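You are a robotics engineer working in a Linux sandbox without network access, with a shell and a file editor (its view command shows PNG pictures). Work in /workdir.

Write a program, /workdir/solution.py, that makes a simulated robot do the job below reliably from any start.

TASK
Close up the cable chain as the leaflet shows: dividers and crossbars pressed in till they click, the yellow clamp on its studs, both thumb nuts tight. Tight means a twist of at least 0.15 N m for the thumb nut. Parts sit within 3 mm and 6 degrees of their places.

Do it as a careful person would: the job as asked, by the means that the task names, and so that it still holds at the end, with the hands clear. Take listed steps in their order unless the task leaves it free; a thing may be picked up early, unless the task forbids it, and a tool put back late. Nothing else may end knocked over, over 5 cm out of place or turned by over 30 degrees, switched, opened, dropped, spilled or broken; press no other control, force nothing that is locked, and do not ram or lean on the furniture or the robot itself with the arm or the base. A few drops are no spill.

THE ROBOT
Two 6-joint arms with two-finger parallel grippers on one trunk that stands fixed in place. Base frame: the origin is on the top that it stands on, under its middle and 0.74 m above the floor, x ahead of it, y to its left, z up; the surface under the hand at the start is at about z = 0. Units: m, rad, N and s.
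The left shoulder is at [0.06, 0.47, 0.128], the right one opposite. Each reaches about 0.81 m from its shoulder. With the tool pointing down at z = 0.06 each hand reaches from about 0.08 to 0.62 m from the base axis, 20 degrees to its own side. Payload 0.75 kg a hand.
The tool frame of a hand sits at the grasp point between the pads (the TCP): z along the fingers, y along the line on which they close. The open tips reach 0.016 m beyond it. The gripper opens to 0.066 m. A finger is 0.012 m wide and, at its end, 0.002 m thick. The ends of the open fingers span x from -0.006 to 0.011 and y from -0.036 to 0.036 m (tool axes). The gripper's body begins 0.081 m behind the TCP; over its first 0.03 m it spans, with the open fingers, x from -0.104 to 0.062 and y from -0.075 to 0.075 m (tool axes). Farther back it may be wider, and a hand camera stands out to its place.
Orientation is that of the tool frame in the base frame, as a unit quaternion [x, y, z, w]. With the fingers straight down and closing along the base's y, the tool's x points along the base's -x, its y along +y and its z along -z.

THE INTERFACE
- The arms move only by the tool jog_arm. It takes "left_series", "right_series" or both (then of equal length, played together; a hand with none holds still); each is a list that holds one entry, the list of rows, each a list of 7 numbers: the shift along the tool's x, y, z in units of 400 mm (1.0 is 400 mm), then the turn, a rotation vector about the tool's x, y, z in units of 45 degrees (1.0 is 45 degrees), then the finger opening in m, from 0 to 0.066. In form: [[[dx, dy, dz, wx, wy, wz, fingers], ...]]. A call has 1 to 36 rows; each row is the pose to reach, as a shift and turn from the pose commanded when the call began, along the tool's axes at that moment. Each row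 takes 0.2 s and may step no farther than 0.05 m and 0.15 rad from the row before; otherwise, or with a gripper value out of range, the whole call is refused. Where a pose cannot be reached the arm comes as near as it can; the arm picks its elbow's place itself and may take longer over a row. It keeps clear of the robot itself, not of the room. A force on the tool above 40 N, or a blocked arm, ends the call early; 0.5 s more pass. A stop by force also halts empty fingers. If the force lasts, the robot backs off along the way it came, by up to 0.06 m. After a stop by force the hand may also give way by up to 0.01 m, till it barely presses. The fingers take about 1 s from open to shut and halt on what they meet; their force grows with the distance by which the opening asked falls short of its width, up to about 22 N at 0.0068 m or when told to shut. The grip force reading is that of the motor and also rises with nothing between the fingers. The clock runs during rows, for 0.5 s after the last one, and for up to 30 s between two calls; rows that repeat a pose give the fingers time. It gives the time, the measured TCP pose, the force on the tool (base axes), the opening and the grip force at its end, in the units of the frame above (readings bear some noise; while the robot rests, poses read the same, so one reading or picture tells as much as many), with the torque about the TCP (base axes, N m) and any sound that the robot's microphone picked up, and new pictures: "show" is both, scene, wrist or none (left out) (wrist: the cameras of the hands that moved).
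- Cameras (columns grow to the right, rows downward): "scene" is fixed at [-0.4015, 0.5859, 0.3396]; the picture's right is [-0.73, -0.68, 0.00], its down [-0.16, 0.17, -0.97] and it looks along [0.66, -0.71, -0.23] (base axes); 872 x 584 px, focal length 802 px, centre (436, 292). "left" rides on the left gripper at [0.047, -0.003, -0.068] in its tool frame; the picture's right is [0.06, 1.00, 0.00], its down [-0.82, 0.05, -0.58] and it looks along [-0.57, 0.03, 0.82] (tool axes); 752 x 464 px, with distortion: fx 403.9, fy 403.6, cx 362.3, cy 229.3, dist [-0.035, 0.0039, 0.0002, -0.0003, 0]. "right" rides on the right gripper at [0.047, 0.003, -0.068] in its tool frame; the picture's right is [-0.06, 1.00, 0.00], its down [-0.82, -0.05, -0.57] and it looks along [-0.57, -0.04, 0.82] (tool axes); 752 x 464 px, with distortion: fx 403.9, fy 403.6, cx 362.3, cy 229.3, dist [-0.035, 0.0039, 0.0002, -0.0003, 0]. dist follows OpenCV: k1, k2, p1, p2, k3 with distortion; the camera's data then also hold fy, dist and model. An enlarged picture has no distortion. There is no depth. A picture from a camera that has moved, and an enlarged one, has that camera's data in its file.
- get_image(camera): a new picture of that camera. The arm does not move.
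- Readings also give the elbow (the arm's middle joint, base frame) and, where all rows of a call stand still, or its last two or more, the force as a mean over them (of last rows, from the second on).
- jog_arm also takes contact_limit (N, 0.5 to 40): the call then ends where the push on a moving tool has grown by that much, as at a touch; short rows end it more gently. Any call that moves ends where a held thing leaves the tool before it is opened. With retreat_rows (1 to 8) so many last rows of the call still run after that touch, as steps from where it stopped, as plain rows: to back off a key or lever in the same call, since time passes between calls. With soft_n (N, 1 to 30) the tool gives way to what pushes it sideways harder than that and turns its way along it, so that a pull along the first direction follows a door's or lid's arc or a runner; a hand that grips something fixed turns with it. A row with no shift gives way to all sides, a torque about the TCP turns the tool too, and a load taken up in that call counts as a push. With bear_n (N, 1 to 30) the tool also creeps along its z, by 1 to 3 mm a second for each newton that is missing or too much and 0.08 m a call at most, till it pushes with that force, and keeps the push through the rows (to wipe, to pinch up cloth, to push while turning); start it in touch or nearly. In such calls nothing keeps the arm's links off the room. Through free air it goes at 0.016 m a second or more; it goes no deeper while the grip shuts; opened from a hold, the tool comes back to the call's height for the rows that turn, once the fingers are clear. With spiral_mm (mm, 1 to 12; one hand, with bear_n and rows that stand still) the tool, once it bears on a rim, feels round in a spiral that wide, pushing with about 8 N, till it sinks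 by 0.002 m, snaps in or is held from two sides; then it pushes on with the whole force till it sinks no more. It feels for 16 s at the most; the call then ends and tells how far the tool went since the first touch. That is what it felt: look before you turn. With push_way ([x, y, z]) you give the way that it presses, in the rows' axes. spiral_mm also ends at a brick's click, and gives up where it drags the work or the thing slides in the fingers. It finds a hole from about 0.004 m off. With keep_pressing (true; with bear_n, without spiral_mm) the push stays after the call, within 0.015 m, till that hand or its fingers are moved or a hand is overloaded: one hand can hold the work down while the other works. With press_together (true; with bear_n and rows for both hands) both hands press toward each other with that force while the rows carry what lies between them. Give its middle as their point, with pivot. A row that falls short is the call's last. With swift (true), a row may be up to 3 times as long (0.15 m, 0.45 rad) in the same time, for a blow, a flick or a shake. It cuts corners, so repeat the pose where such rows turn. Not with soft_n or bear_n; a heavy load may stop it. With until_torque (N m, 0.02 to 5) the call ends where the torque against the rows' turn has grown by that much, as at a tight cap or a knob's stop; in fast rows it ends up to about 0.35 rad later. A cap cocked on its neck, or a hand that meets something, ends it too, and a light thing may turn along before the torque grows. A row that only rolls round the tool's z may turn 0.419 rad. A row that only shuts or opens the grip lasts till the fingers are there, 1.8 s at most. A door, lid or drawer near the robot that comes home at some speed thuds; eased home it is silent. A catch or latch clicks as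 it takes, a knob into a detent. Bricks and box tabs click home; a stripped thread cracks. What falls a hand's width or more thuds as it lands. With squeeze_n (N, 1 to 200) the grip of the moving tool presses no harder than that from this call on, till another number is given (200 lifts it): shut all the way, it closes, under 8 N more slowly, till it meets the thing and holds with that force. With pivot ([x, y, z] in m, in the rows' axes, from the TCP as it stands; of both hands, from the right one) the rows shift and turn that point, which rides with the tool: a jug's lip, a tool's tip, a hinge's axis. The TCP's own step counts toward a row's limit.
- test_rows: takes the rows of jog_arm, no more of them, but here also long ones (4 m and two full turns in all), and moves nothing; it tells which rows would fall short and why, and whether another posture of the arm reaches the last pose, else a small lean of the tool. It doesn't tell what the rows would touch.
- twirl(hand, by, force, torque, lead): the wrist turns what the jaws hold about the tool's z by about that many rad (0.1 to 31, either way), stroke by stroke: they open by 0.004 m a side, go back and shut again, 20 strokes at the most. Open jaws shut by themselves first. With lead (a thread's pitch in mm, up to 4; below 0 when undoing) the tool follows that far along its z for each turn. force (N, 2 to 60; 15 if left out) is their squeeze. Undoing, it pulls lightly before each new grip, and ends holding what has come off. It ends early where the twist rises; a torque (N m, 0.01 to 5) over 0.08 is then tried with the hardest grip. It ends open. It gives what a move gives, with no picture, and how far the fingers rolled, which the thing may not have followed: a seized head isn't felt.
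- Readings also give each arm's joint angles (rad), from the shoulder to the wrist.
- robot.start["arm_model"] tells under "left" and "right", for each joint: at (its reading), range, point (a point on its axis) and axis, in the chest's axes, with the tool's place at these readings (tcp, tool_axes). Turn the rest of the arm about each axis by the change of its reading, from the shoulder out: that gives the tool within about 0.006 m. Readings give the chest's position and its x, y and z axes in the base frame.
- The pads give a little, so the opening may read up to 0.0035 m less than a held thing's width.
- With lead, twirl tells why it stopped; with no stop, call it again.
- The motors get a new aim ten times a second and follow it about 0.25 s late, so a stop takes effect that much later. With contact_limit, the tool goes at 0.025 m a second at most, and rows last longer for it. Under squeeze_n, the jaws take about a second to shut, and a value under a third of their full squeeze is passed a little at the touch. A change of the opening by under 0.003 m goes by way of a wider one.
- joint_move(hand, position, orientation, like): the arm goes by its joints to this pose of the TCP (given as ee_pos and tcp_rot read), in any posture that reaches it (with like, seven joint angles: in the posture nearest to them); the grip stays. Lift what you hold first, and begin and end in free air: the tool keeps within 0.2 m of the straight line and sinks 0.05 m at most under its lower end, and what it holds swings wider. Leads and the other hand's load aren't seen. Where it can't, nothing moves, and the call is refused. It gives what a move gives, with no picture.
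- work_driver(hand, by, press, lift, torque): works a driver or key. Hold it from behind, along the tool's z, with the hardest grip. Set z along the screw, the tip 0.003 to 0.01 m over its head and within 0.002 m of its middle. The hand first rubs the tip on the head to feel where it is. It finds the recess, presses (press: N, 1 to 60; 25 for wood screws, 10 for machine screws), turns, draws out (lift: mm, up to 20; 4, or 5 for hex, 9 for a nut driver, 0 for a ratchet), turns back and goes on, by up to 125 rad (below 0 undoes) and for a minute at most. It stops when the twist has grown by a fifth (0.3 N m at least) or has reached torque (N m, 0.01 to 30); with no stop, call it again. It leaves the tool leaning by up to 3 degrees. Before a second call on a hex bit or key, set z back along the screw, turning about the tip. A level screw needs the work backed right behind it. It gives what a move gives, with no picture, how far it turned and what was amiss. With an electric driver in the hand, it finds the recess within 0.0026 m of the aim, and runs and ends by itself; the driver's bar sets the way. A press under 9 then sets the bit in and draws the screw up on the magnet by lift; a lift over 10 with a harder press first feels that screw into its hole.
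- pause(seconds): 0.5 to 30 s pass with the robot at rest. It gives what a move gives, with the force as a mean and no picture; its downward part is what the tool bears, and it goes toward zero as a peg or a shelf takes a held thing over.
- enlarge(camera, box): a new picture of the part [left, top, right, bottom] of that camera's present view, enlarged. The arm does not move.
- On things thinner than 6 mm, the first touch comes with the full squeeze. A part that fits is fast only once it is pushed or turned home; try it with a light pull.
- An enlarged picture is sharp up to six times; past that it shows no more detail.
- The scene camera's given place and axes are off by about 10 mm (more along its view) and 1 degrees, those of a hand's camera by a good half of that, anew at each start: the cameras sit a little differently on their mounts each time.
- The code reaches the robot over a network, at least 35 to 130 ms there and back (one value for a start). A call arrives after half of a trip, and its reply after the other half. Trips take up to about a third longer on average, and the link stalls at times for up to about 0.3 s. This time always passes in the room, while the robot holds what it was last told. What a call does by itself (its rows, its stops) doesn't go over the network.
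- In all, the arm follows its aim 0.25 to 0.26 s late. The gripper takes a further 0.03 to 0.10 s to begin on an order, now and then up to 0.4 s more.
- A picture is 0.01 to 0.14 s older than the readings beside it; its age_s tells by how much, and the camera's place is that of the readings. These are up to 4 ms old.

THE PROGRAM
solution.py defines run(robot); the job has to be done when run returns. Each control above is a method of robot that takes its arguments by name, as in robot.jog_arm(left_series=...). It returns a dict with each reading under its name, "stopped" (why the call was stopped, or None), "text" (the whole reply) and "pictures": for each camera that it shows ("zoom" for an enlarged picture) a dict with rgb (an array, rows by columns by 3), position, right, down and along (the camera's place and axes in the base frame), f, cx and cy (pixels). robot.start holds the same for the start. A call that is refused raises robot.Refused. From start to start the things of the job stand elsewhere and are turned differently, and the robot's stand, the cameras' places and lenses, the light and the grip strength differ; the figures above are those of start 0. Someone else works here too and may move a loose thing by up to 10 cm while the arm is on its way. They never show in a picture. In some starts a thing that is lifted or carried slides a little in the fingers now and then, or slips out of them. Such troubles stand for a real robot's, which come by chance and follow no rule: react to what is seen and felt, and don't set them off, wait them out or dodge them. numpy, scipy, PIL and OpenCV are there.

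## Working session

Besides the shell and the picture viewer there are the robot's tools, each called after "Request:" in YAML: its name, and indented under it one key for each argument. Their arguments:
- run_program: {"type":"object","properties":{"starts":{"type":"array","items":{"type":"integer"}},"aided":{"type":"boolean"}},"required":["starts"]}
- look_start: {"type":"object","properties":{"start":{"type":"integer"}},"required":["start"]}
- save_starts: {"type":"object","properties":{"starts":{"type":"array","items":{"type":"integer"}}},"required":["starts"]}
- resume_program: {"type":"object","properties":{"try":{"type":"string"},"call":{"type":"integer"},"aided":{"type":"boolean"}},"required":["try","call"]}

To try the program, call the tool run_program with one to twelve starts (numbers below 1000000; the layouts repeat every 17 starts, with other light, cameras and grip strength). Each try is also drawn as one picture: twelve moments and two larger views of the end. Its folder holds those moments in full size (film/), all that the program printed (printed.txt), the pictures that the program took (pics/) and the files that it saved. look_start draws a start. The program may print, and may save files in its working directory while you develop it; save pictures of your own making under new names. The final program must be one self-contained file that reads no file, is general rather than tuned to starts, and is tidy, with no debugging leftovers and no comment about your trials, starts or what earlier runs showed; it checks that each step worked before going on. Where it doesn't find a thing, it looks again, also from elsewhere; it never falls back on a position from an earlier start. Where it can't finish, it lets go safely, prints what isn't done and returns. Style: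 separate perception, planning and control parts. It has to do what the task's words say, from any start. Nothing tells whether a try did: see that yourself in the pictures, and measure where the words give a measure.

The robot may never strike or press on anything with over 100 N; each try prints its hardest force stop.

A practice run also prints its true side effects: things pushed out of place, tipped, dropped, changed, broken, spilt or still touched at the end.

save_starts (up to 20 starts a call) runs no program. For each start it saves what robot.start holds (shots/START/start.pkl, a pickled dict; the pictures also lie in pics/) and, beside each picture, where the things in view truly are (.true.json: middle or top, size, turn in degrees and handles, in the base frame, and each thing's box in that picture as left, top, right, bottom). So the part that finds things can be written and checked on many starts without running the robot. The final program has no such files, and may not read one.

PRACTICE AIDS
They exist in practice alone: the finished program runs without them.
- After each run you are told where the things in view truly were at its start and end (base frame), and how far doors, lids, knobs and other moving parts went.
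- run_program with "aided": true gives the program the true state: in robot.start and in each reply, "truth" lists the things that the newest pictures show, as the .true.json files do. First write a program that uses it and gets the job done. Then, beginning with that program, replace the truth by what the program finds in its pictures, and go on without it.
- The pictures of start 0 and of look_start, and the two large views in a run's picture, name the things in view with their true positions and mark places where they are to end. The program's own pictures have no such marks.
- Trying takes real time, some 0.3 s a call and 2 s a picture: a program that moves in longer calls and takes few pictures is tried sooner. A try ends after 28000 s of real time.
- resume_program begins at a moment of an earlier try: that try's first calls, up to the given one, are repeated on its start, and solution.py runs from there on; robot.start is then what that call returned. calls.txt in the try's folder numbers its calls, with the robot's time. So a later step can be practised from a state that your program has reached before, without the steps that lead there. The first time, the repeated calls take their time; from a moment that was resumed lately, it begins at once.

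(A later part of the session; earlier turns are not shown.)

Request:
run_program:
  starts: [305,306,307,308,309,310,311,312,313]

```text
start 305: the program ran to its end; ended at 1913 s after 812 calls; force stops 0; side effects: none; picture: runs/073_start305/film.png
truly, at the start (base frame, m): hose clamp middle [0.446, -0.299, 0.009], turned -160.0 degrees; hose divider middle [0.155, 0.185, 0.026], turned 0.0 degrees; hose divider middle [0.155, 0.141, 0.026], turned 0.0 degrees; hose divider middle [0.155, 0.097, 0.026], turned 0.0 degrees; hose divider middle [0.155, 0.053, 0.026], turned 0.0 degrees; hose divider middle [0.155, 0.009, 0.026], turned 0.0 degrees; hose divider middle [0.155, -0.035, 0.026], turned 0.0 degrees; crossbar middle [0.072, 0.318, 0.004], turned 24.0 degrees; crossbar middle [0.198, 0.408, 0.012], turned 0.0 degrees; crossbar middle [0.242, 0.403, 0.012], turned 1.0 degrees; crossbar middle [0.302, 0.408, 0.012], turned -1.0 degrees; crossbar middle [0.423, 0.367, 0.004], turned -13.0 degrees; thumb nut middle [0.37, -0.235, 0.008], turned 99.0 degrees; thumb nut middle [0.394, -0.027, 0.008], turned -125.0 degrees; cable chain leaflet middle [0.55, 0.009, 0.133], turned -89.0 degrees
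truly, at the end (base frame, m): hose clamp middle [0.305, -0.141, 0.025], turned -90.0 degrees; hose divider middle [0.322, 0.165, 0.023], turned -90.0 degrees; hose divider middle [0.288, 0.165, 0.023], turned 90.0 degrees; hose divider middle [0.288, -0.075, 0.023], turned -90.0 degrees; hose divider middle [0.322, 0.045, 0.023], turned 90.0 degrees; hose divider middle [0.288, 0.045, 0.023], turned 90.0 degrees; crossbar middle [0.305, 0.105, 0.05], turned 90.0 degrees; crossbar middle [0.305, 0.165, 0.05], turned -90.0 degrees; crossbar middle [0.305, 0.045, 0.05], turned -90.0 degrees; crossbar middle [0.305, -0.015, 0.05], turned -90.0 degrees; crossbar middle [0.305, -0.075, 0.05], turned 90.0 degrees; thumb nut middle [0.394, -0.027, 0.008], turned -125.0 degrees
a thumb nut is not where it was
a thumb nut is not where it was
a thumb nut is not where it was
a thumb nut is not where it was
a thumb nut is not where it was
a thumb nut is not where it was
a thumb nut was not found
Not fitted: 1 thumb nut(s).

start 306: the program ran to its end; ended at 852 s after 477 calls; force stops 0; side effects: none; picture: runs/073_start306/film.png
truly, at the start (base frame, m): hose clamp middle [0.254, -0.441, 0.009], turned -126.0 degrees; hose divider middle [0.205, 0.085, 0.026], turned 0.0 degrees; hose divider middle [0.205, 0.041, 0.026], turned 0.0 degrees; hose divider middle [0.205, -0.003, 0.026], turned 0.0 degrees; hose divider middle [0.205, -0.047, 0.026], turned 0.0 degrees; hose divider middle [0.205, -0.091, 0.026], turned 0.0 degrees; hose divider middle [0.205, -0.135, 0.026], turned 0.0 degrees; crossbar middle [0.136, 0.229, 0.004], turned 34.0 degrees; crossbar middle [0.216, 0.307, 0.012], turned 2.0 degrees; crossbar middle [0.26, 0.23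, 0.009], turned -2.0 degrees; crossbar middle [0.352, 0.308, 0.012], turned -1.0 degrees; crossbar middle [0.43, 0.242, 0.009], turned 2.0 degrees; thumb nut middle [0.453, -0.04, 0.008], turned 101.0 degrees; thumb nut middle [0.411, -0.265, 0.009], turned -167.0 degrees; cable chain leaflet middle [0.596, -0.009, 0.133], turned -87.0 degrees
truly, at the end (base frame, m): hose clamp middle [0.355, -0.24, 0.025], turned -90.0 degrees; hose divider middle [0.372, 0.065, 0.023], turned -90.0 degrees; hose divider middle [0.338, 0.065, 0.023], turned 90.0 degrees; hose divider middle [0.338, -0.175, 0.023], turned 89.0 degrees; hose divider middle [0.372, -0.055, 0.023], turned 90.0 degrees; hose divider middle [0.338, -0.055, 0.023], turned -90.0 degrees; hose divider middle [0.372, -0.175, 0.023], turned -90.0 degrees; crossbar middle [0.355, -0.115, 0.05], turned -90.0 degrees; crossbar middle [0.355, 0.065, 0.05], turned -90.0 degrees; crossbar middle [0.355, -0.175, 0.05], turned 90.0 degrees; crossbar middle [0.355, -0.055, 0.05], turned 90.0 degrees; crossbar middle [0.355, 0.005, 0.05], turned -90.0 degrees; thumb nut middle [0.297, -0.24, 0.042], turned -40.0 degrees; thumb nut middle [0.411, -0.265, 0.009], turned -167.0 degrees
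right arm stopped in row 4 (right hand): the held thing left the tool; the commanded pose is now the measured one
right arm stopped in row 4 (right hand): the held thing left the tool; the commanded pose is now the measured one
missed the thumb nut
right arm stopped in row 4 (right hand): the held thing left the tool; the commanded pose is now the measured one
a thumb nut cannot be lifted
Not fitted: 1 thumb nut(s).

start 307: the program ran to its end; ended at 825 s after 563 calls; force stops 0; side effects: none; picture: runs/073_start307/film.png
truly, at the start (base frame, m): hose clamp middle [0.099, -0.282, 0.009], turned -81.0 degrees; hose divider middle [0.205, 0.135, 0.026], turned 0.0 degrees; hose divider middle [0.205, 0.091, 0.026], turned 0.0 degrees; hose divider middle [0.205, 0.047, 0.026], turned 0.0 degrees; hose divider middle [0.205, 0.003, 0.026], turned 0.0 degrees; hose divider middle [0.205, -0.041, 0.026], turned 0.0 degrees; hose divider middle [0.205, -0.085, 0.026], turned 0.0 degrees; crossbar middle [0.139, 0.337, 0.004], turned 14.0 degrees; crossbar middle [0.248, 0.358, 0.012], turned 0.0 degrees; crossbar middle [0.3, 0.352, 0.012], turned 1.0 degrees; crossbar middle [0.467, 0.308, 0.004], turned -27.0 degrees; crossbar middle [0.392, 0.355, 0.012], turned -2.0 degrees; thumb nut middle [0.382, -0.298, 0.008], turned 81.0 degrees; thumb nut middle [0.27, -0.269, 0.008], turned -156.0 degrees; cable chain leaflet middle [0.558, -0.044, 0.133], turned -90.0 degrees
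truly, at the end (base frame, m): hose clamp middle [0.355, -0.19, 0.025], turned -89.0 degrees; hose divider middle [0.372, 0.115, 0.023], turned -90.0 degrees; hose divider middle [0.338, 0.115, 0.023], turned 90.0 degrees; hose divider middle [0.338, -0.125, 0.023], turned -90.0 degrees; hose divider middle [0.372, -0.005, 0.023], turned 90.0 degrees; hose divider middle [0.338, -0.005, 0.023], turned 90.0 degrees; hose divider middle [0.372, -0.125, 0.023], turned 90.0 degrees; crossbar middle [0.355, 0.115, 0.05], turned 90.0 degrees; crossbar middle [0.355, 0.055, 0.05], turned -90.0 degrees; crossbar middle [0.355, -0.125, 0.05], turned -90.0 degrees; crossbar middle [0.355, -0.065, 0.05], turned 90.0 degrees; crossbar middle [0.355, -0.005, 0.05], turned 90.0 degrees; thumb nut middle [0.413, -0.19, 0.042], turned -8.0 degrees; thumb nut middle [0.297, -0.19, 0.042], turned 84.0 degrees
a thumb nut is not where it was
The cable chain is closed up.

start 308: the program ran to its end; ended at 854 s after 547 calls; force stops 0; side effects: none; picture: runs/073_start308/film.png
truly, at the start (base frame, m): hose clamp middle [0.102, -0.281, 0.009], turned -128.0 degrees; hose divider middle [0.155, 0.085, 0.026], turned 0.0 degrees; hose divider middle [0.155, 0.041, 0.026], turned 0.0 degrees; hose divider middle [0.155, -0.003, 0.026], turned 0.0 degrees; hose divider middle [0.155, -0.047, 0.026], turned 0.0 degrees; hose divider middle [0.155, -0.091, 0.026], turned 0.0 degrees; hose divider middle [0.155, -0.135, 0.026], turned 0.0 degrees; crossbar middle [0.085, 0.262, 0.004], turned 25.0 degrees; crossbar middle [0.198, 0.308, 0.012], turned 0.0 degrees; crossbar middle [0.25, 0.302, 0.012], turned 1.0 degrees; crossbar middle [0.302, 0.308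, 0.012], turned -1.0 degrees; crossbar middle [0.424, 0.336, 0.004], turned 1.0 degrees; thumb nut middle [0.308, -0.37, 0.008], turned -35.0 degrees; thumb nut middle [0.213, -0.124, 0.008], turned -129.0 degrees
truly, at the end (base frame, m): hose clamp middle [0.305, -0.24, 0.025], turned 90.0 degrees; hose divider middle [0.322, 0.065, 0.023], turned -90.0 degrees; hose divider middle [0.288, 0.065, 0.023], turned -90.0 degrees; hose divider middle [0.322, -0.055, 0.023], turned 90.0 degrees; hose divider middle [0.288, -0.055, 0.023], turned -90.0 degrees; crossbar middle [0.305, 0.065, 0.05], turned 90.0 degrees; crossbar middle [0.305, 0.005, 0.05], turned -90.0 degrees; crossbar middle [0.305, -0.175, 0.05], turned 90.0 degrees; crossbar middle [0.305, -0.115, 0.05], turned -90.0 degrees; crossbar middle [0.305, -0.055, 0.05], turned 90.0 degrees; thumb nut middle [0.363, -0.24, 0.042], turned -131.0 degrees; thumb nut middle [0.247, -0.24, 0.042], turned 109.0 degrees
a crossbar is not where it was
The cable chain is closed up.

start 309: the program ran to its end; ended at 825 s after 535 calls; force stops 0; side effects: none; picture: runs/073_start309/film.png
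truly, at the start (base frame, m): hose clamp middle [0.388, -0.376, 0.009], turned -56.0 degrees; hose divider middle [0.255, 0.091, 0.026], turned 0.0 degrees; hose divider middle [0.255, 0.047, 0.026], turned 0.0 degrees; hose divider middle [0.255, 0.003, 0.026], turned 0.0 degrees; hose divider middle [0.255, -0.041, 0.026], turned 0.0 degrees; hose divider middle [0.255, -0.085, 0.026], turned 0.0 degrees; crossbar middle [0.175, 0.319, 0.004], turned -36.0 degrees; crossbar middle [0.298, 0.358, 0.012], turned 0.0 degrees; crossbar middle [0.34, 0.355, 0.012], turned 2.0 degrees; crossbar middle [0.402, 0.358, 0.012], turned -1.0 degrees; crossbar middle [0.541, 0.312, 0.004], turned 9.0 degrees; thumb nut middle [0.136, 0.046, 0.008], turned -122.0 degrees; thumb nut middle [0.162, -0.077, 0.008], turned 117.0 degrees; cable chain leaflet middle [0.607, -0.024, 0.133], turned -92.0 degrees
truly, at the end (base frame, m): hose clamp middle [0.404, -0.19, 0.025], turned 90.0 degrees; hose divider middle [0.422, 0.115, 0.023], turned -90.0 degrees; hose divider middle [0.388, 0.115, 0.023], turned 90.0 degrees; hose divider middle [0.388, -0.125, 0.023], turned 90.0 degrees; hose divider middle [0.422, -0.005, 0.023], turned 90.0 degrees; hose divider middle [0.388, -0.005, 0.023], turned 90.0 degrees; hose divider middle [0.422, -0.125, 0.023], turned 90.0 degrees; crossbar middle [0.405, 0.115, 0.05], turned -90.0 degrees; crossbar middle [0.405, 0.055, 0.05], turned -90.0 degrees; crossbar middle [0.405, -0.125, 0.05], turned 90.0 degrees; crossbar middle [0.405, -0.065, 0.05], turned 90.0 degrees; crossbar middle [0.405, -0.005, 0.05], turned 90.0 degrees; thumb nut middle [0.463, -0.19, 0.042], turned -159.0 degrees; thumb nut middle [0.347, -0.19, 0.042],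 turned -9.0 degrees
The cable chain is closed up.

start 310: the program ran to its end; ended at 874 s after 536 calls; force stops 0; side effects: none; picture: runs/073_start310/film.png
truly, at the start (base frame, m): hose clamp middle [0.427, -0.059, 0.009], turned 0.0 degrees; hose divider middle [0.205, 0.135, 0.026], turned 0.0 degrees; hose divider middle [0.205, 0.091, 0.026], turned 0.0 degrees; hose divider middle [0.205, 0.047, 0.026], turned 0.0 degrees; hose divider middle [0.205, 0.003, 0.026], turned 0.0 degrees; hose divider middle [0.205, -0.041, 0.026], turned 0.0 degrees; hose divider middle [0.205, -0.085, 0.026], turned 0.0 degrees; crossbar middle [0.126, 0.343, 0.004], turned 11.0 degrees; crossbar middle [0.259, 0.356, 0.012], turned 0.0 degrees; crossbar middle [0.306, 0.356, 0.012], turned -2.0 degrees; crossbar middle [0.352, 0.358, 0.012], turned -1.0 degrees; crossbar middle [0.476, 0.34, 0.004], turned -10.0 degrees; thumb nut middle [0.292, -0.293, 0.008], turned -153.0 degrees; thumb nut middle [0.118, -0.039, 0.008], turned -16.0 degrees; cable chain leaflet middle [0.591, -0.024, 0.133], turned -90.0 degrees
truly, at the end (base frame, m): hose clamp middle [0.355, -0.19, 0.025], turned 90.0 degrees; hose divider middle [0.372, 0.115, 0.023], turned -90.0 degrees; hose divider middle [0.338, 0.115, 0.023], turned 90.0 degrees; hose divider middle [0.338, -0.125, 0.023], turned -90.0 degrees; hose divider middle [0.372, -0.005, 0.023], turned 90.0 degrees; hose divider middle [0.338, -0.005, 0.023], turned 90.0 degrees; hose divider middle [0.372, -0.125, 0.023], turned 90.0 degrees; crossbar middle [0.355, 0.115, 0.05], turned 90.0 degrees; crossbar middle [0.355, 0.055, 0.05], turned -90.0 degrees; crossbar middle [0.355,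 -0.125, 0.05], turned 90.0 degrees; crossbar middle [0.355, -0.065, 0.05], turned 90.0 degrees; crossbar middle [0.355, -0.005, 0.05], turned 90.0 degrees; thumb nut middle [0.297, -0.19, 0.042], turned 85.0 degrees; thumb nut middle [0.413, -0.19, 0.042], turned -164.0 degrees
The cable chain is closed up.

start 311: the program ran to its end; ended at 845 s after 550 calls; force stops 0; side effects: none; picture: runs/073_start311/film.png
truly, at the start (base frame, m): hose clamp middle [0.232, -0.249, 0.009], turned 117.0 degrees; hose divider middle [0.255, 0.085, 0.026], turned 0.0 degrees; hose divider middle [0.255, 0.041, 0.026], turned 0.0 degrees; hose divider middle [0.255, -0.003, 0.026], turned 0.0 degrees; hose divider middle [0.255, -0.047, 0.026], turned 0.0 degrees; hose divider middle [0.255, -0.091, 0.026], turned 0.0 degrees; hose divider middle [0.255, -0.135, 0.026], turned 0.0 degrees; crossbar middle [0.217, 0.213, 0.004], turned 27.0 degrees; crossbar middle [0.303, 0.302, 0.012], turned 0.0 degrees; crossbar middle [0.35, 0.302, 0.012], turned 1.0 degrees; crossbar middle [0.404, 0.306, 0.012], turned 3.0 degrees; crossbar middle [0.484, 0.241, 0.009], turned 1.0 degrees; thumb nut middle [0.116, 0.025, 0.008], turned 146.0 degrees; thumb nut middle [0.097, -0.238, 0.008], turned -167.0 degrees; cable chain leaflet middle [0.614, -0.098, 0.133], turned -96.0 degrees
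truly, at the end (base frame, m): hose clamp middle [0.405, -0.24, 0.025], turned -90.0 degrees; hose divider middle [0.422, 0.065, 0.023], turned -90.0 degrees; hose divider middle [0.388, 0.065, 0.023], turned -90.0 degrees; hose divider middle [0.388, -0.175, 0.023], turned -90.0 degrees; hose divider middle [0.422, -0.055, 0.023], turned 90.0 degrees; hose divider middle [0.388, -0.055, 0.023], turned -90.0 degrees; hose divider middle [0.422, -0.175, 0.023], turned -90.0 degrees; crossbar middle [0.405, -0.175, 0.05], turned 90.0 degrees; crossbar middle [0.405, 0.065, 0.05], turned 90.0 degrees; crossbar middle [0.405, -0.115, 0.05], turned 90.0 degrees; crossbar middle [0.405, -0.055, 0.05], turned 90.0 degrees; crossbar middle [0.405, 0.005, 0.05], turned 90.0 degrees; thumb nut middle [0.463, -0.24, 0.042], turned 112.0 degrees; thumb nut middle [0.347, -0.24, 0.042], turned 84.0 degrees
a crossbar is not where it was
The cable chain is closed up.

start 312: the program ran to its end; ended at 853 s after 548 calls; force stops 0; side effects: none; picture: runs/073_start312/film.png
truly, at the start (base frame, m): hose clamp middle [0.238, -0.248, 0.009], turned 5.0 degrees; hose divider middle [0.255, 0.135, 0.026], turned 0.0 degrees; hose divider middle [0.255, 0.091, 0.026], turned 0.0 degrees; hose divider middle [0.255, 0.047, 0.026], turned 0.0 degrees; hose divider middle [0.255, 0.003, 0.026], turned 0.0 degrees; hose divider middle [0.255, -0.041, 0.026], turned 0.0 degrees; hose divider middle [0.255, -0.085, 0.026], turned 0.0 degrees; crossbar middle [0.166, 0.341, 0.004], turned 33.0 degrees; crossbar middle [0.289, 0.357, 0.012], turned 3.0 degrees; crossbar middle [0.35, 0.352, 0.012], turned 1.0 degrees; crossbar middle [0.402, 0.354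, 0.012], turned -2.0 degrees; crossbar middle [0.53, 0.323, 0.004], turned -17.0 degrees; thumb nut middle [0.296, 0.063, 0.008], turned -90.0 degrees; thumb nut middle [0.314, -0.127, 0.008], turned 20.0 degrees; cable chain leaflet middle [0.598, 0.024, 0.133], turned -84.0 degrees
truly, at the end (base frame, m): hose clamp middle [0.405, -0.19, 0.025], turned 90.0 degrees; hose divider middle [0.422, 0.115, 0.023], turned -90.0 degrees; hose divider middle [0.388, 0.115, 0.023], turned 90.0 degrees; hose divider middle [0.388, -0.125, 0.023], turned -90.0 degrees; hose divider middle [0.422, -0.005, 0.023], turned 90.0 degrees; hose divider middle [0.388, -0.005, 0.023], turned 90.0 degrees; hose divider middle [0.422, -0.125, 0.023], turned 90.0 degrees; crossbar middle [0.405, 0.115, 0.05], turned 90.0 degrees; crossbar middle [0.405, -0.125, 0.05], turned 90.0 degrees; crossbar middle [0.405, -0.065, 0.05], turned -90.0 degrees; crossbar middle [0.405, -0.005, 0.05], turned 90.0 degrees; crossbar middle [0.405, 0.055, 0.05], turned 90.0 degrees; thumb nut middle [0.463, -0.19, 0.042], turned 169.0 degrees; thumb nut middle [0.347, -0.19, 0.042], turned -98.0 degrees
The cable chain is closed up.

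start 313: the program ran to its end; ended at 821 s after 523 calls; force stops 0; side effects: none; picture: runs/073_start313/film.png
truly, at the start (base frame, m): hose clamp middle [0.17, -0.343, 0.009], turned 172.0 degrees; hose divider middle [0.205, 0.085, 0.026], turned 0.0 degrees; hose divider middle [0.205, 0.041, 0.026], turned 0.0 degrees; hose divider middle [0.205, -0.003, 0.026], turned 0.0 degrees; hose divider middle [0.205, -0.047, 0.026], turned 0.0 degrees; hose divider middle [0.205, -0.091, 0.026], turned 0.0 degrees; hose divider middle [0.205, -0.135, 0.026], turned 0.0 degrees; crossbar middle [0.085, 0.288, 0.004], turned 6.0 degrees; crossbar middle [0.166, 0.252, 0.01], turned -22.0 degrees; crossbar middle [0.3, 0.302, 0.012], turned 1.0 degrees; crossbar middle [0.349, 0.302, 0.012], turned -2.0 degrees; crossbar middle [0.505, 0.307, 0.004], turned -8.0 degrees; thumb nut middle [0.409, -0.367, 0.008], turned -16.0 degrees; thumb nut middle [0.205, -0.22, 0.008], turned 9.0 degrees; cable chain leaflet middle [0.596, -0.077, 0.133], turned -88.0 degrees
truly, at the end (base frame, m): hose clamp middle [0.355, -0.24, 0.025], turned 90.0 degrees; hose divider middle [0.372, 0.065, 0.023], turned -90.0 degrees; hose divider middle [0.338, 0.065, 0.023], turned -90.0 degrees; hose divider middle [0.338, -0.175, 0.023], turned -90.0 degrees; hose divider middle [0.372, -0.055, 0.023], turned 90.0 degrees; hose divider middle [0.338, -0.055, 0.023], turned -90.0 degrees; hose divider middle [0.372, -0.175, 0.023], turned -90.0 degrees; crossbar middle [0.355, 0.065, 0.05], turned 90.0 degrees; crossbar middle [0.355, -0.175, 0.05], turned -90.0 degrees; crossbar middle [0.355, -0.115, 0.05], turned -90.0 degrees; crossbar middle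 [0.355, -0.055, 0.05], turned 90.0 degrees; crossbar middle [0.355, 0.005, 0.05], turned -90.0 degrees; thumb nut middle [0.413, -0.24, 0.042], turned -104.0 degrees; thumb nut middle [0.297, -0.24, 0.042], turned -129.0 degrees
a crossbar is not where it was
The cable chain is closed up.
```

View /workdir/runs/073_start305/film.png

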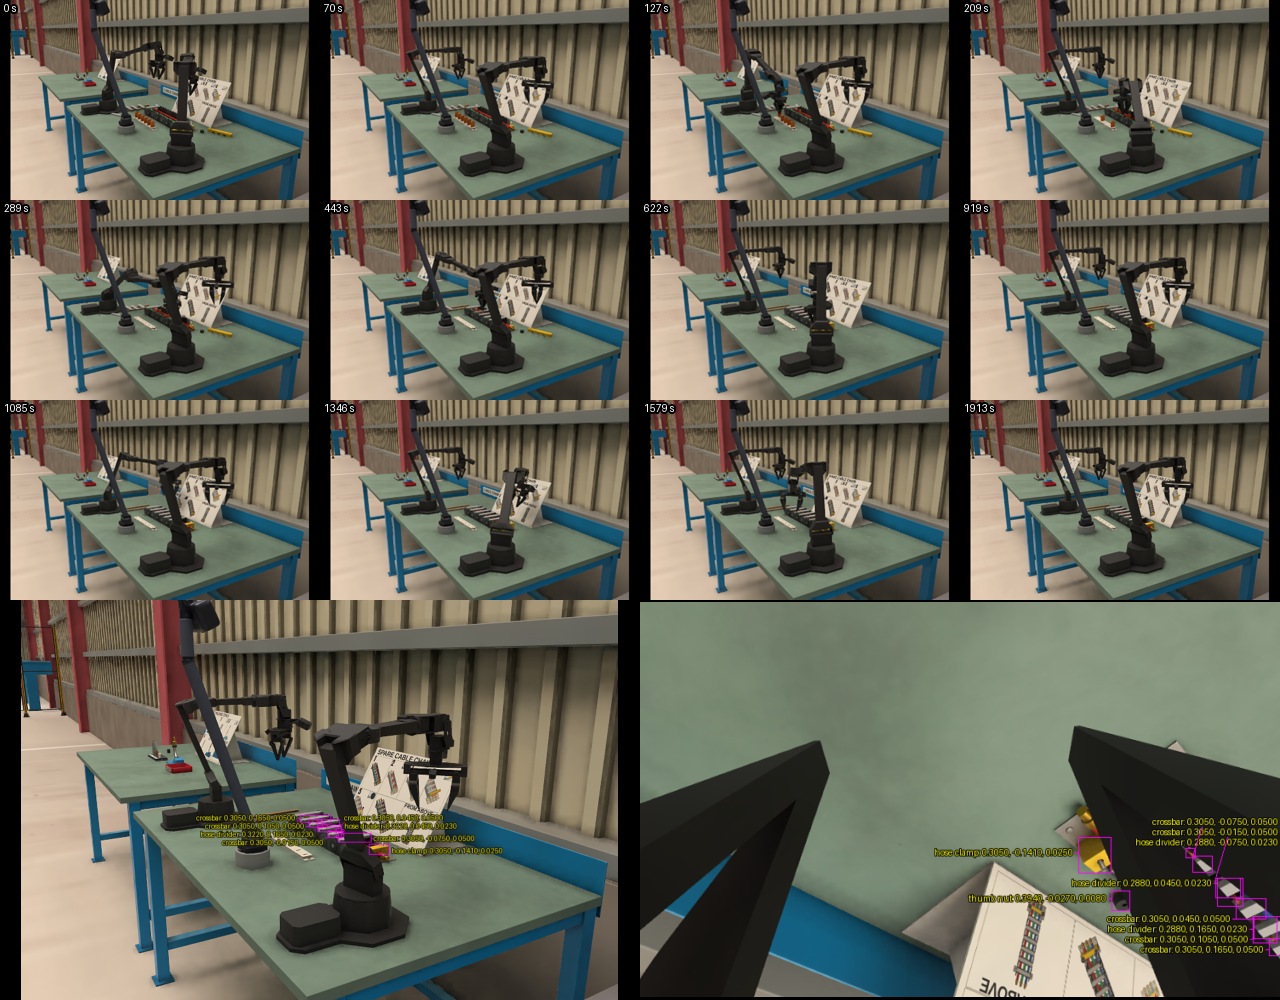

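```bash
cd /workdir; ls runs/073_start305; ls runs/073_start305/pics | wc -l; wc -l runs/073_start305/calls.txt; sed -n 1760,2130p solution.py
```

```text
calls.txt
film
film.png
pics
printed.txt
solution.py
426
812 runs/073_start305/calls.txt
    def meets_itself(self, hand):
        """Whether the robot, to keep clear of itself, would refuse a pose or one next to it."""
        joints = self.posture(hand)
        if joints is None or joints[2] < 2.3:
            return False
        inward = unit((self.shoulder - hand[:3, 3]) * (1, 1, 0))
        joints = self.posture_near(shift(*(9 * inward - (0, 0, 4)) * MM) @ hand, joints)
        verdict = self.robot.test_rows(**self._series(np.linspace(self.command, joints, 4)[1:]))
        return bool(re.search('no clear posture|row 3: the arm would meet', verdict['text']))

    def _call(self, control, **arguments):
        try:
            self.read(control(**arguments))
        except self.robot.Refused as refusal:
            raise Mishap(f'{self.side} arm refused a move: {refusal}') from refusal

    def anchor(self):
        """Rest the arm where it is by an absolute command, so that the command is known exactly."""
        self.bias = np.zeros(6)
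        self.command = self.joints + self.lead_for()
        tool = self.kinematics.forward(self.command)[0]
        self._call(self.robot.joint_move, hand=self.side, position=tool[:3, 3].tolist(),
                   orientation=Rotation.from_matrix(tool[:3, :3]).as_quat().tolist(),
                   like=np.insert(self.joints, 2, 0.0).tolist())

    def play(self, commands, **options):
        """Run through joint commands, one a row. Tells whether they ran to their end."""
        commands = self._rows(commands)
        for first in range(0, len(commands), 36):
            part = commands[first:first + 36]
            self._call(self.robot.jog_arm, **self._series(part), **options)
            self.command, self.stopped = part[-1], self.reply['stopped']
            if self.stopped or 'out of reach' in self.reply['text']:
                self.anchor()
                break
        return not self.stopped

    def must_play(self, commands):
        if not self.play(commands):
            raise Mishap(f'{self.side} arm {self.stopped}')

    def line(self, start, end, step):
        """Postures that lead the tool in a straight line, starting and ending gently."""
        a, b = self.kinematics.forward(start)[0], self.kinematics.forward(end)[0]
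        length = np.linalg.norm(b[:3, 3] - a[:3, 3])
        sweep = np.abs(end - start)
        rolling = max(sweep[3], abs(end[5] - start[5] - (end[0] - start[0])), sweep[5] - sweep[0])
        count = int(np.ceil(1.25 * max(length / step, apart(a, b)[1] / 7.5, rolling / 0.14, 0.1)))
        postures = []
        for share in np.arange(1, count + 1) / count:
            share = 0.5 * share + 0.5 * share * share * (3 - 2 * share)
            joints = start + share * (end - start)
            target = self.kinematics.forward(joints)[0]
            target[:3, 3] = a[:3, 3] + share * (b[:3, 3] - a[:3, 3])
            postures.append(self.kinematics.solve(target, joints))
        return postures

    def move(self, *hands, step=0.045):
        """Go through free air in straight lines, leading each joint as its friction asks."""
        path, before = [self.joints], self.hand
        for hand in hands:
            distance, angle = apart(before, hand)
            close = distance < 0.03 and angle < 10
            goal = self.posture_near(hand, path[-1]) if close else self.posture(hand)
            if goal is None:
                raise Mishap(f'{self.side} arm cannot reach its goal')
            path += self.line(path[-1], goal, step)
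            before = hand
        commands, way, held = [], np.zeros(6), self.joints
        for joints in path[1:]:
            moves = np.abs(joints - held) > 0.001
            way, held = np.where(moves, joints - held, way), np.where(moves, joints, held)
            commands.append(joints + self.lead_for(way, joints=joints))
        self.must_play(commands + commands[-1:])
        if apart(self.hand, hands[-1])[0] > 0.025:
            raise Mishap(f'{self.side} arm is held up')
        steady = (path[-1] - path[-4:][0]) * np.sign(way) > 0.01
        self._learn_bias(0.35 * (self.lag - self.lead_for(way)) * steady)

    def grip(self, opening):
        self.opening = opening
        self.must_play([self.command])

    def relax(self, bearing=0.0):
        """Stop pushing, wherever the hand is. With `bearing` near 1 it is about to sink."""
        self.must_play([self.joints + self.lead_for(SHOULDER, bearing)])

    def unwind(self):
        """Turn back any joint that stands near the end of its range."""
        limits = self.kinematics.limits
        self.must_play([np.clip(self.command, limits[:, 0] + 0.15, limits[:, 1] - 0.15)])

    def landing(self, held, goal, radius):
        """How far from a goal a held frame would land if the shoulder alone lowered it.

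        The third number is the turn about the vertical as an arc of the given radius. Also gives
        how the three change with each joint.
        """
        hand, goal = self.calibration.station @ self.hand, self.calibration.station @ goal
        jacobian = self.kinematics.forward(self.joints)[1]
        rates = jacobian[:3] + np.cross(jacobian[3:].T, hand[:3, :3] @ held[:3, 3]).T
        fall = np.c_[np.eye(2), -rates[:2, 1] / rates[2, 1]]
        miss = np.r_[fall @ (hand @ held - goal)[:3, 3], rotvec_of(hand @ held @ inverse(goal))[2]]
        scale = np.array([1, 1, radius])
        return miss * scale, np.vstack([fall @ rates, jacobian[5]]) * scale[:, None]

    def aim(self, held, goal, radius, tolerance=0.5 * MM, tries=10):
        """Trim the three joints best fit for it until the held frame would land on the goal.

        The robot overlooks tiny changes of its command, so each trim comes with a nudge to the
        shoulder that stays within that joint's friction.
        """
        bias = self.bias
        for trim in range(tries):
            miss, rates = self.landing(held, goal, radius)
            if np.abs(miss).max() < tolerance * (1 + 0.06 * trim):
                return
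            chosen = max(TRIM_JOINTS,
                         key=lambda three: TRIM_JOINTS[three] * abs(np.linalg.det(rates[:, three])))
            way = np.zeros(6)
            way[list(chosen)] = -np.linalg.solve(rates[:, chosen], miss)
            way *= np.abs(way) * np.linalg.norm(rates, axis=0) > 0.7 * tolerance
            command = self.joints + 0.9 * way + self.lead_for(way, 0.7)
            self.must_play([command - 0.008 * SHOULDER, command])
            self._learn_bias(0.25 * (self.lag - self.lead_for(way, 0.7)) * (way != 0))
        self.bias = bias

    def sink(self, depth, force=0.0):
        """Lower the hand by the shoulder alone, and press with a force where it is held up."""
        levers = self.levers(self.joints)
        way = SHOULDER * max(depth, 0.3 * MM) / levers[1]
        start = self.joints + self.lead_for(way)
        way[1:3] += force * levers[1:3] / self.STIFFNESS
        self.must_play([start + way / 2, start + way])
        overshoot = max(0.0, self.lead_for(way)[1] - self.lag[1])
        self._learn_bias(-0.5 * overshoot * SHOULDER)

    def slide(self, way, force):
        """Shift the hand some way while it presses down with a force."""
        goal = self.posture_near(way @ self.hand, self.joints)
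        lead = self.lead_for(goal - self.joints)
        lead[1:3] += force * self.levers(self.joints)[1:3] / self.STIFFNESS
        self.must_play(np.linspace(self.joints, goal, 11) + lead)

    def roll(self, angle, pace=0.4, **options):
        """Turn the hand about its own axis, `pace` rad a row. Tells whether it got there."""
        count = max(1, int(np.ceil(abs(angle) / pace)))
        end = self.command + WRIST_ROLL * angle
        return self.play(np.linspace(self.command, end, count + 1)[1:], **options)


# ======================================================================================
# Control: what one arm can do
# ======================================================================================

NUDGES = np.array([(0, 0), (0, 0), (0.9, 0), (-0.9, 0), (0, 0.9), (0, -0.9)]) * MM
SLIPS = [np.eye(4), shift(x=0.005), shift(x=-0.005), shift(z=0.005), turn(y=10), turn(y=-10)]
GRIP_SLACK = np.r_[2.5 * MM, 0.8 * MM, 2 * MM, np.radians([1.0, 3.0, 1.0])]
PRESS_FORCES = (6, 10, 14, 19)
TIGHT, TIGHT_ENOUGH = 0.30, 0.22    # N m as read, which includes the friction of the wrist
THREAD_PITCH = 1 * MM
LOWEST_TIPS = 0.0425    # turning any lower, the fingers would meet the chain's end bracket


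class Worker:
    """An arm with its camera. `load` is the part that it holds, `grip` its pose in the hand."""

    def __init__(self, arm, bench, planner):
        self.arm, self.eye, self.bench, self.planner = arm, Eye(arm), bench, planner
        self.load, self.grip = None, np.eye(4)

    def travel(self, hand):
        self.arm.move(*self.planner.route(self.arm, hand))

    def rise(self, height, step=0.03):
        self.arm.move(self.planner.drawn_in(self.arm, shift(z=height) @ self.arm.hand), step=step)

    def descend(self, hand):
        """Go down to a pose near by; close to the arm's own foot, from straight above."""
        above = [raised(hand, self.arm.fingertips[2])] if self.arm.folded else []
        self.arm.move(*above, hand, step=0.03)

    def look(self):
        """A new view, which also refreshes the calibration where it shows the station."""
        view = self.eye.shoot()
        self.bench.sight(view, [(self.load.kind.model, view.hand @ self.grip)] if self.load else [])
        return view

    def feels(self, width):
        """Whether the shut fingers have something of about this width between them."""
        return max(width - 4 * MM, 1.2 * MM) < self.arm.gap < width + 2 * MM

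    @property
    def holds_load(self):
        return self.load is not None and self.feels(self.load.kind.width(self.grip))

    def look_at(self, part, hand, opening):
        """See where a part is from above the pose at which the hand is to meet it."""
        if self.arm.has_drifted:
            self.arm.anchor()
        self.arm.opening = opening
        back = 0.025 + 0.08 * max(0.0, -hand[2, 0])
        self.travel(self.planner.viewpoint(self.arm, shift(z=0.07) @ hand, back))
        self.bench.find_again(self.look(), part, (24, 12, 5, 3))

    def approach(self, plan):
        """Go and look at a part. Tells whether it lies as the plan took it to."""
        part, before = plan.part, plan.part.placed
        part.failed_holds.append(plan.grasp)
        self.look_at(part, plan.grasp, plan.width + 2 * plan.margin)
        part.failed_holds.pop()
        return part.kind.alike(before, part.placed, 6 * MM, 8)

    def pick(self, plan):
        """Take a part that the hand has approached."""
        arm, part, kind = self.arm, plan.part, plan.part.kind
        span = overlap(part, plan.grasp)
        part.failed_holds.append(plan.grasp)
        self.descend(shift(z=span + 0.012) @ plan.grasp)
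        self.bench.find_again(self.look(), part, (14, 6, 3))
        if plan.margin < 4 * MM:
            arm.move(shift(z=span + 4 * MM) @ plan.grasp, step=0.03)
            tips = shift(*FINGERTIP)
            arm.aim(tips, shift(z=span) @ plan.grasp @ tips, 0.012)
            arm.sink((arm.hand - plan.grasp)[2, 3], 2)
        else:
            arm.move(shift(z=1 * MM) @ plan.grasp, step=0.015)
        if (arm.hand - plan.grasp)[2, 3] > 2 * MM and not arm.folded:
            arm.sink((arm.hand - plan.grasp)[2, 3])
        arm.relax(0.5)
        if apart(arm.hand, plan.grasp)[0] > 6 * MM:
            raise Mishap(f'the fingers do not get around the {kind.name}')
        sideways, _, deep, _, pitch, _ = twist_of(
            inverse(arm.hand) @ part.placed @ plan.turned @ inverse(plan.grip))
        arm.grip(0.0)
        if not self.feels(plan.width):
            raise Mishap(f'missed the {kind.name}')
        self.bench.loose.remove(part)
        self.load, self.grip = part, pose((sideways, 0, deep), (0, pitch, 0)) @ plan.grip
        part.failed_holds, part.stuck = [], False
        self.bench.failed_lifts.append(part.placed[:3, 3])
        if (way := self.planner.way_out(part)).any():
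            eased = shift(z=3 * MM) @ arm.hand
            arm.move(eased, shift(*way) @ eased, step=0.012)
        self.rise(0.02, step=0.012)
        if not self.holds_load:
            raise Mishap(f'the {kind.name} slipped out')
        self.bench.failed_lifts.pop()

    def take_over(self, giver, between, grip):
        """Grip the other hand's load, from a pose given relative to that hand."""
        arm, part, hand = self.arm, giver.load, giver.arm.hand @ between
        arm.opening = WIDE_OPEN
        self.travel(hand @ shift(z=-0.05))
        arm.move(hand, step=0.02)
        arm.move(hand)
        arm.grip(0.0)
        if not self.feels(part.kind.width(grip)):
            raise Mishap(f'missed the {part.kind.name} in the other hand')
        self.load, self.grip, giver.load = part, grip, None

    def back_off(self):
        """Open the fingers and draw them straight back."""
        self.arm.grip(WIDE_OPEN)
        self.arm.move(self.arm.hand @ shift(z=-0.06), step=0.02)

    def check_grip(self):
        """Measure in a new view how the load lies in the fingers."""
        kind, view = self.load.kind, self.look()
        if not self.holds_load:
            raise Mishap(f'lost the {kind.name}')
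        slack = np.kron(np.eye(2), np.abs(self.grip[:3, :3].T)) @ GRIP_SLACK
        slack[5] = kind.slack[5] if kind is NUTS else slack[5]
        tips = inverse(self.grip) @ shift(*FINGERTIP)
        fit = self.bench.fit(view, Part(kind, view.hand @ self.grip),
                             [tips @ slip @ inverse(tips) for slip in SLIPS], (36, 18, 8, 3), slack,
                             least=0.42)
        if fit is None:
            raise Mishap(f'cannot see the {kind.name} in the fingers')
        self.grip = inverse(view.hand) @ fit.placed

    def height_over(self, goal):
        return (self.arm.hand @ self.grip - goal)[2, 3]

    def holding_at(self, goal, height):
        """The hand's pose that holds the load at a height over a goal."""
        return shift(z=height) @ goal @ inverse(self.grip)

    def sinks_in(self, goal):
        """Lower the load gently for as long as it gives way. Tells whether it has gone in."""
        kind, before = self.load.kind, NEVER
        self.arm.sink(self.height_over(goal) - kind.touch + 3 * MM)
        while (height := self.height_over(goal)) < before - 0.8 * MM:
            self.arm.sink(np.clip(height - kind.engaged + 2 * MM, 0, 3 * MM), 3)
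            if self.height_over(goal) < kind.engaged:
                return True
            before = height
        return False

    def insert(self, goal):
        """Bring the load over its seat and lower it until it has gone in."""
        arm, kind = self.arm, self.load.kind
        foot = shift(z=kind.model.low[2])
        self.travel(self.holding_at(goal, kind.touch + 0.025))
        self.check_grip()
        for nudge in NUDGES:
            arm.move(self.holding_at(goal, kind.touch + 5 * MM), step=0.03)
            self.check_grip()
            if self.height_over(goal) < kind.touch + 1 * MM:
                self.rise(kind.touch + 4 * MM - self.height_over(goal))
            arm.aim(self.grip @ foot, shift(*nudge, kind.touch) @ goal @ foot, kind.radius)
            if self.sinks_in(goal):
                return
        raise Mishap(f'the {kind.name} does not go in')

    def withdraw(self, part):
        """Lift the fingers clear of a part."""
        self.rise(max(part.top + 8 * MM - self.arm.fingertips[2], 0.01), step=0.012)

    def release(self):
        """Let go of the load, which is a loose part from then on, and return it."""
        part, self.load = self.load, None
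        part.placed = self.arm.hand @ self.grip
        self.bench.loose.append(part)
        self.arm.relax(0.75)
        self.arm.grip(self.planner.release_opening(self.arm.hand, part, part.kind.width(self.grip)))
        self.withdraw(part)
        return part

    def lay_down(self, goal):
        """Put the load on the rack."""
        if self.load.kind is DIVIDERS and tilt(goal) < 1:
            self.insert(goal)
        else:
            self.travel(self.holding_at(goal, 0.02))
            self.check_grip()
            self.arm.move(self.holding_at(goal, 3 * MM), step=0.02)
        self.arm.sink(self.height_over(goal), 1)
        self.release()

    def put_away(self):
        """Put the load on the best free place of the rack."""
        kind = self.load.kind
        _, goal = self.planner.putting(self.arm, self.grip, kind, self.planner.spots(kind))
        if goal is None:
            raise Mishap(f'there is no place for the {kind.name}')
        self.lay_down(goal)

    def press(self):
        """Press down ever harder until something clicks."""
        for force in PRESS_FORCES:
            if not self.arm.ear.has_clicked:
                self.arm.sink(1 * MM, force)

    def touch(self, hand):
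        """Bring the shut fingertips down to a pose, where they meet something."""
        arm, over = self.arm, shift(z=8 * MM) @ hand
        arm.opening = 0.0
        if apart(arm.hand, over)[0] < 0.06 and arm.fingertips[2] > carry(over, FINGERTIP)[2]:
            arm.move(over, step=0.02)
        else:
            self.travel(over)
        arm.grip(0.0)
        tips = shift(*FINGERTIP)
        arm.aim(tips, hand @ tips, 0.005, tolerance=1.2 * MM)
        arm.sink((arm.hand - hand)[2, 3])

    def press_on(self, hand, part):
        """Press on a part with the shut fingertips at a pose."""
        self.touch(hand)
        if part.kind in CLICKING:
```

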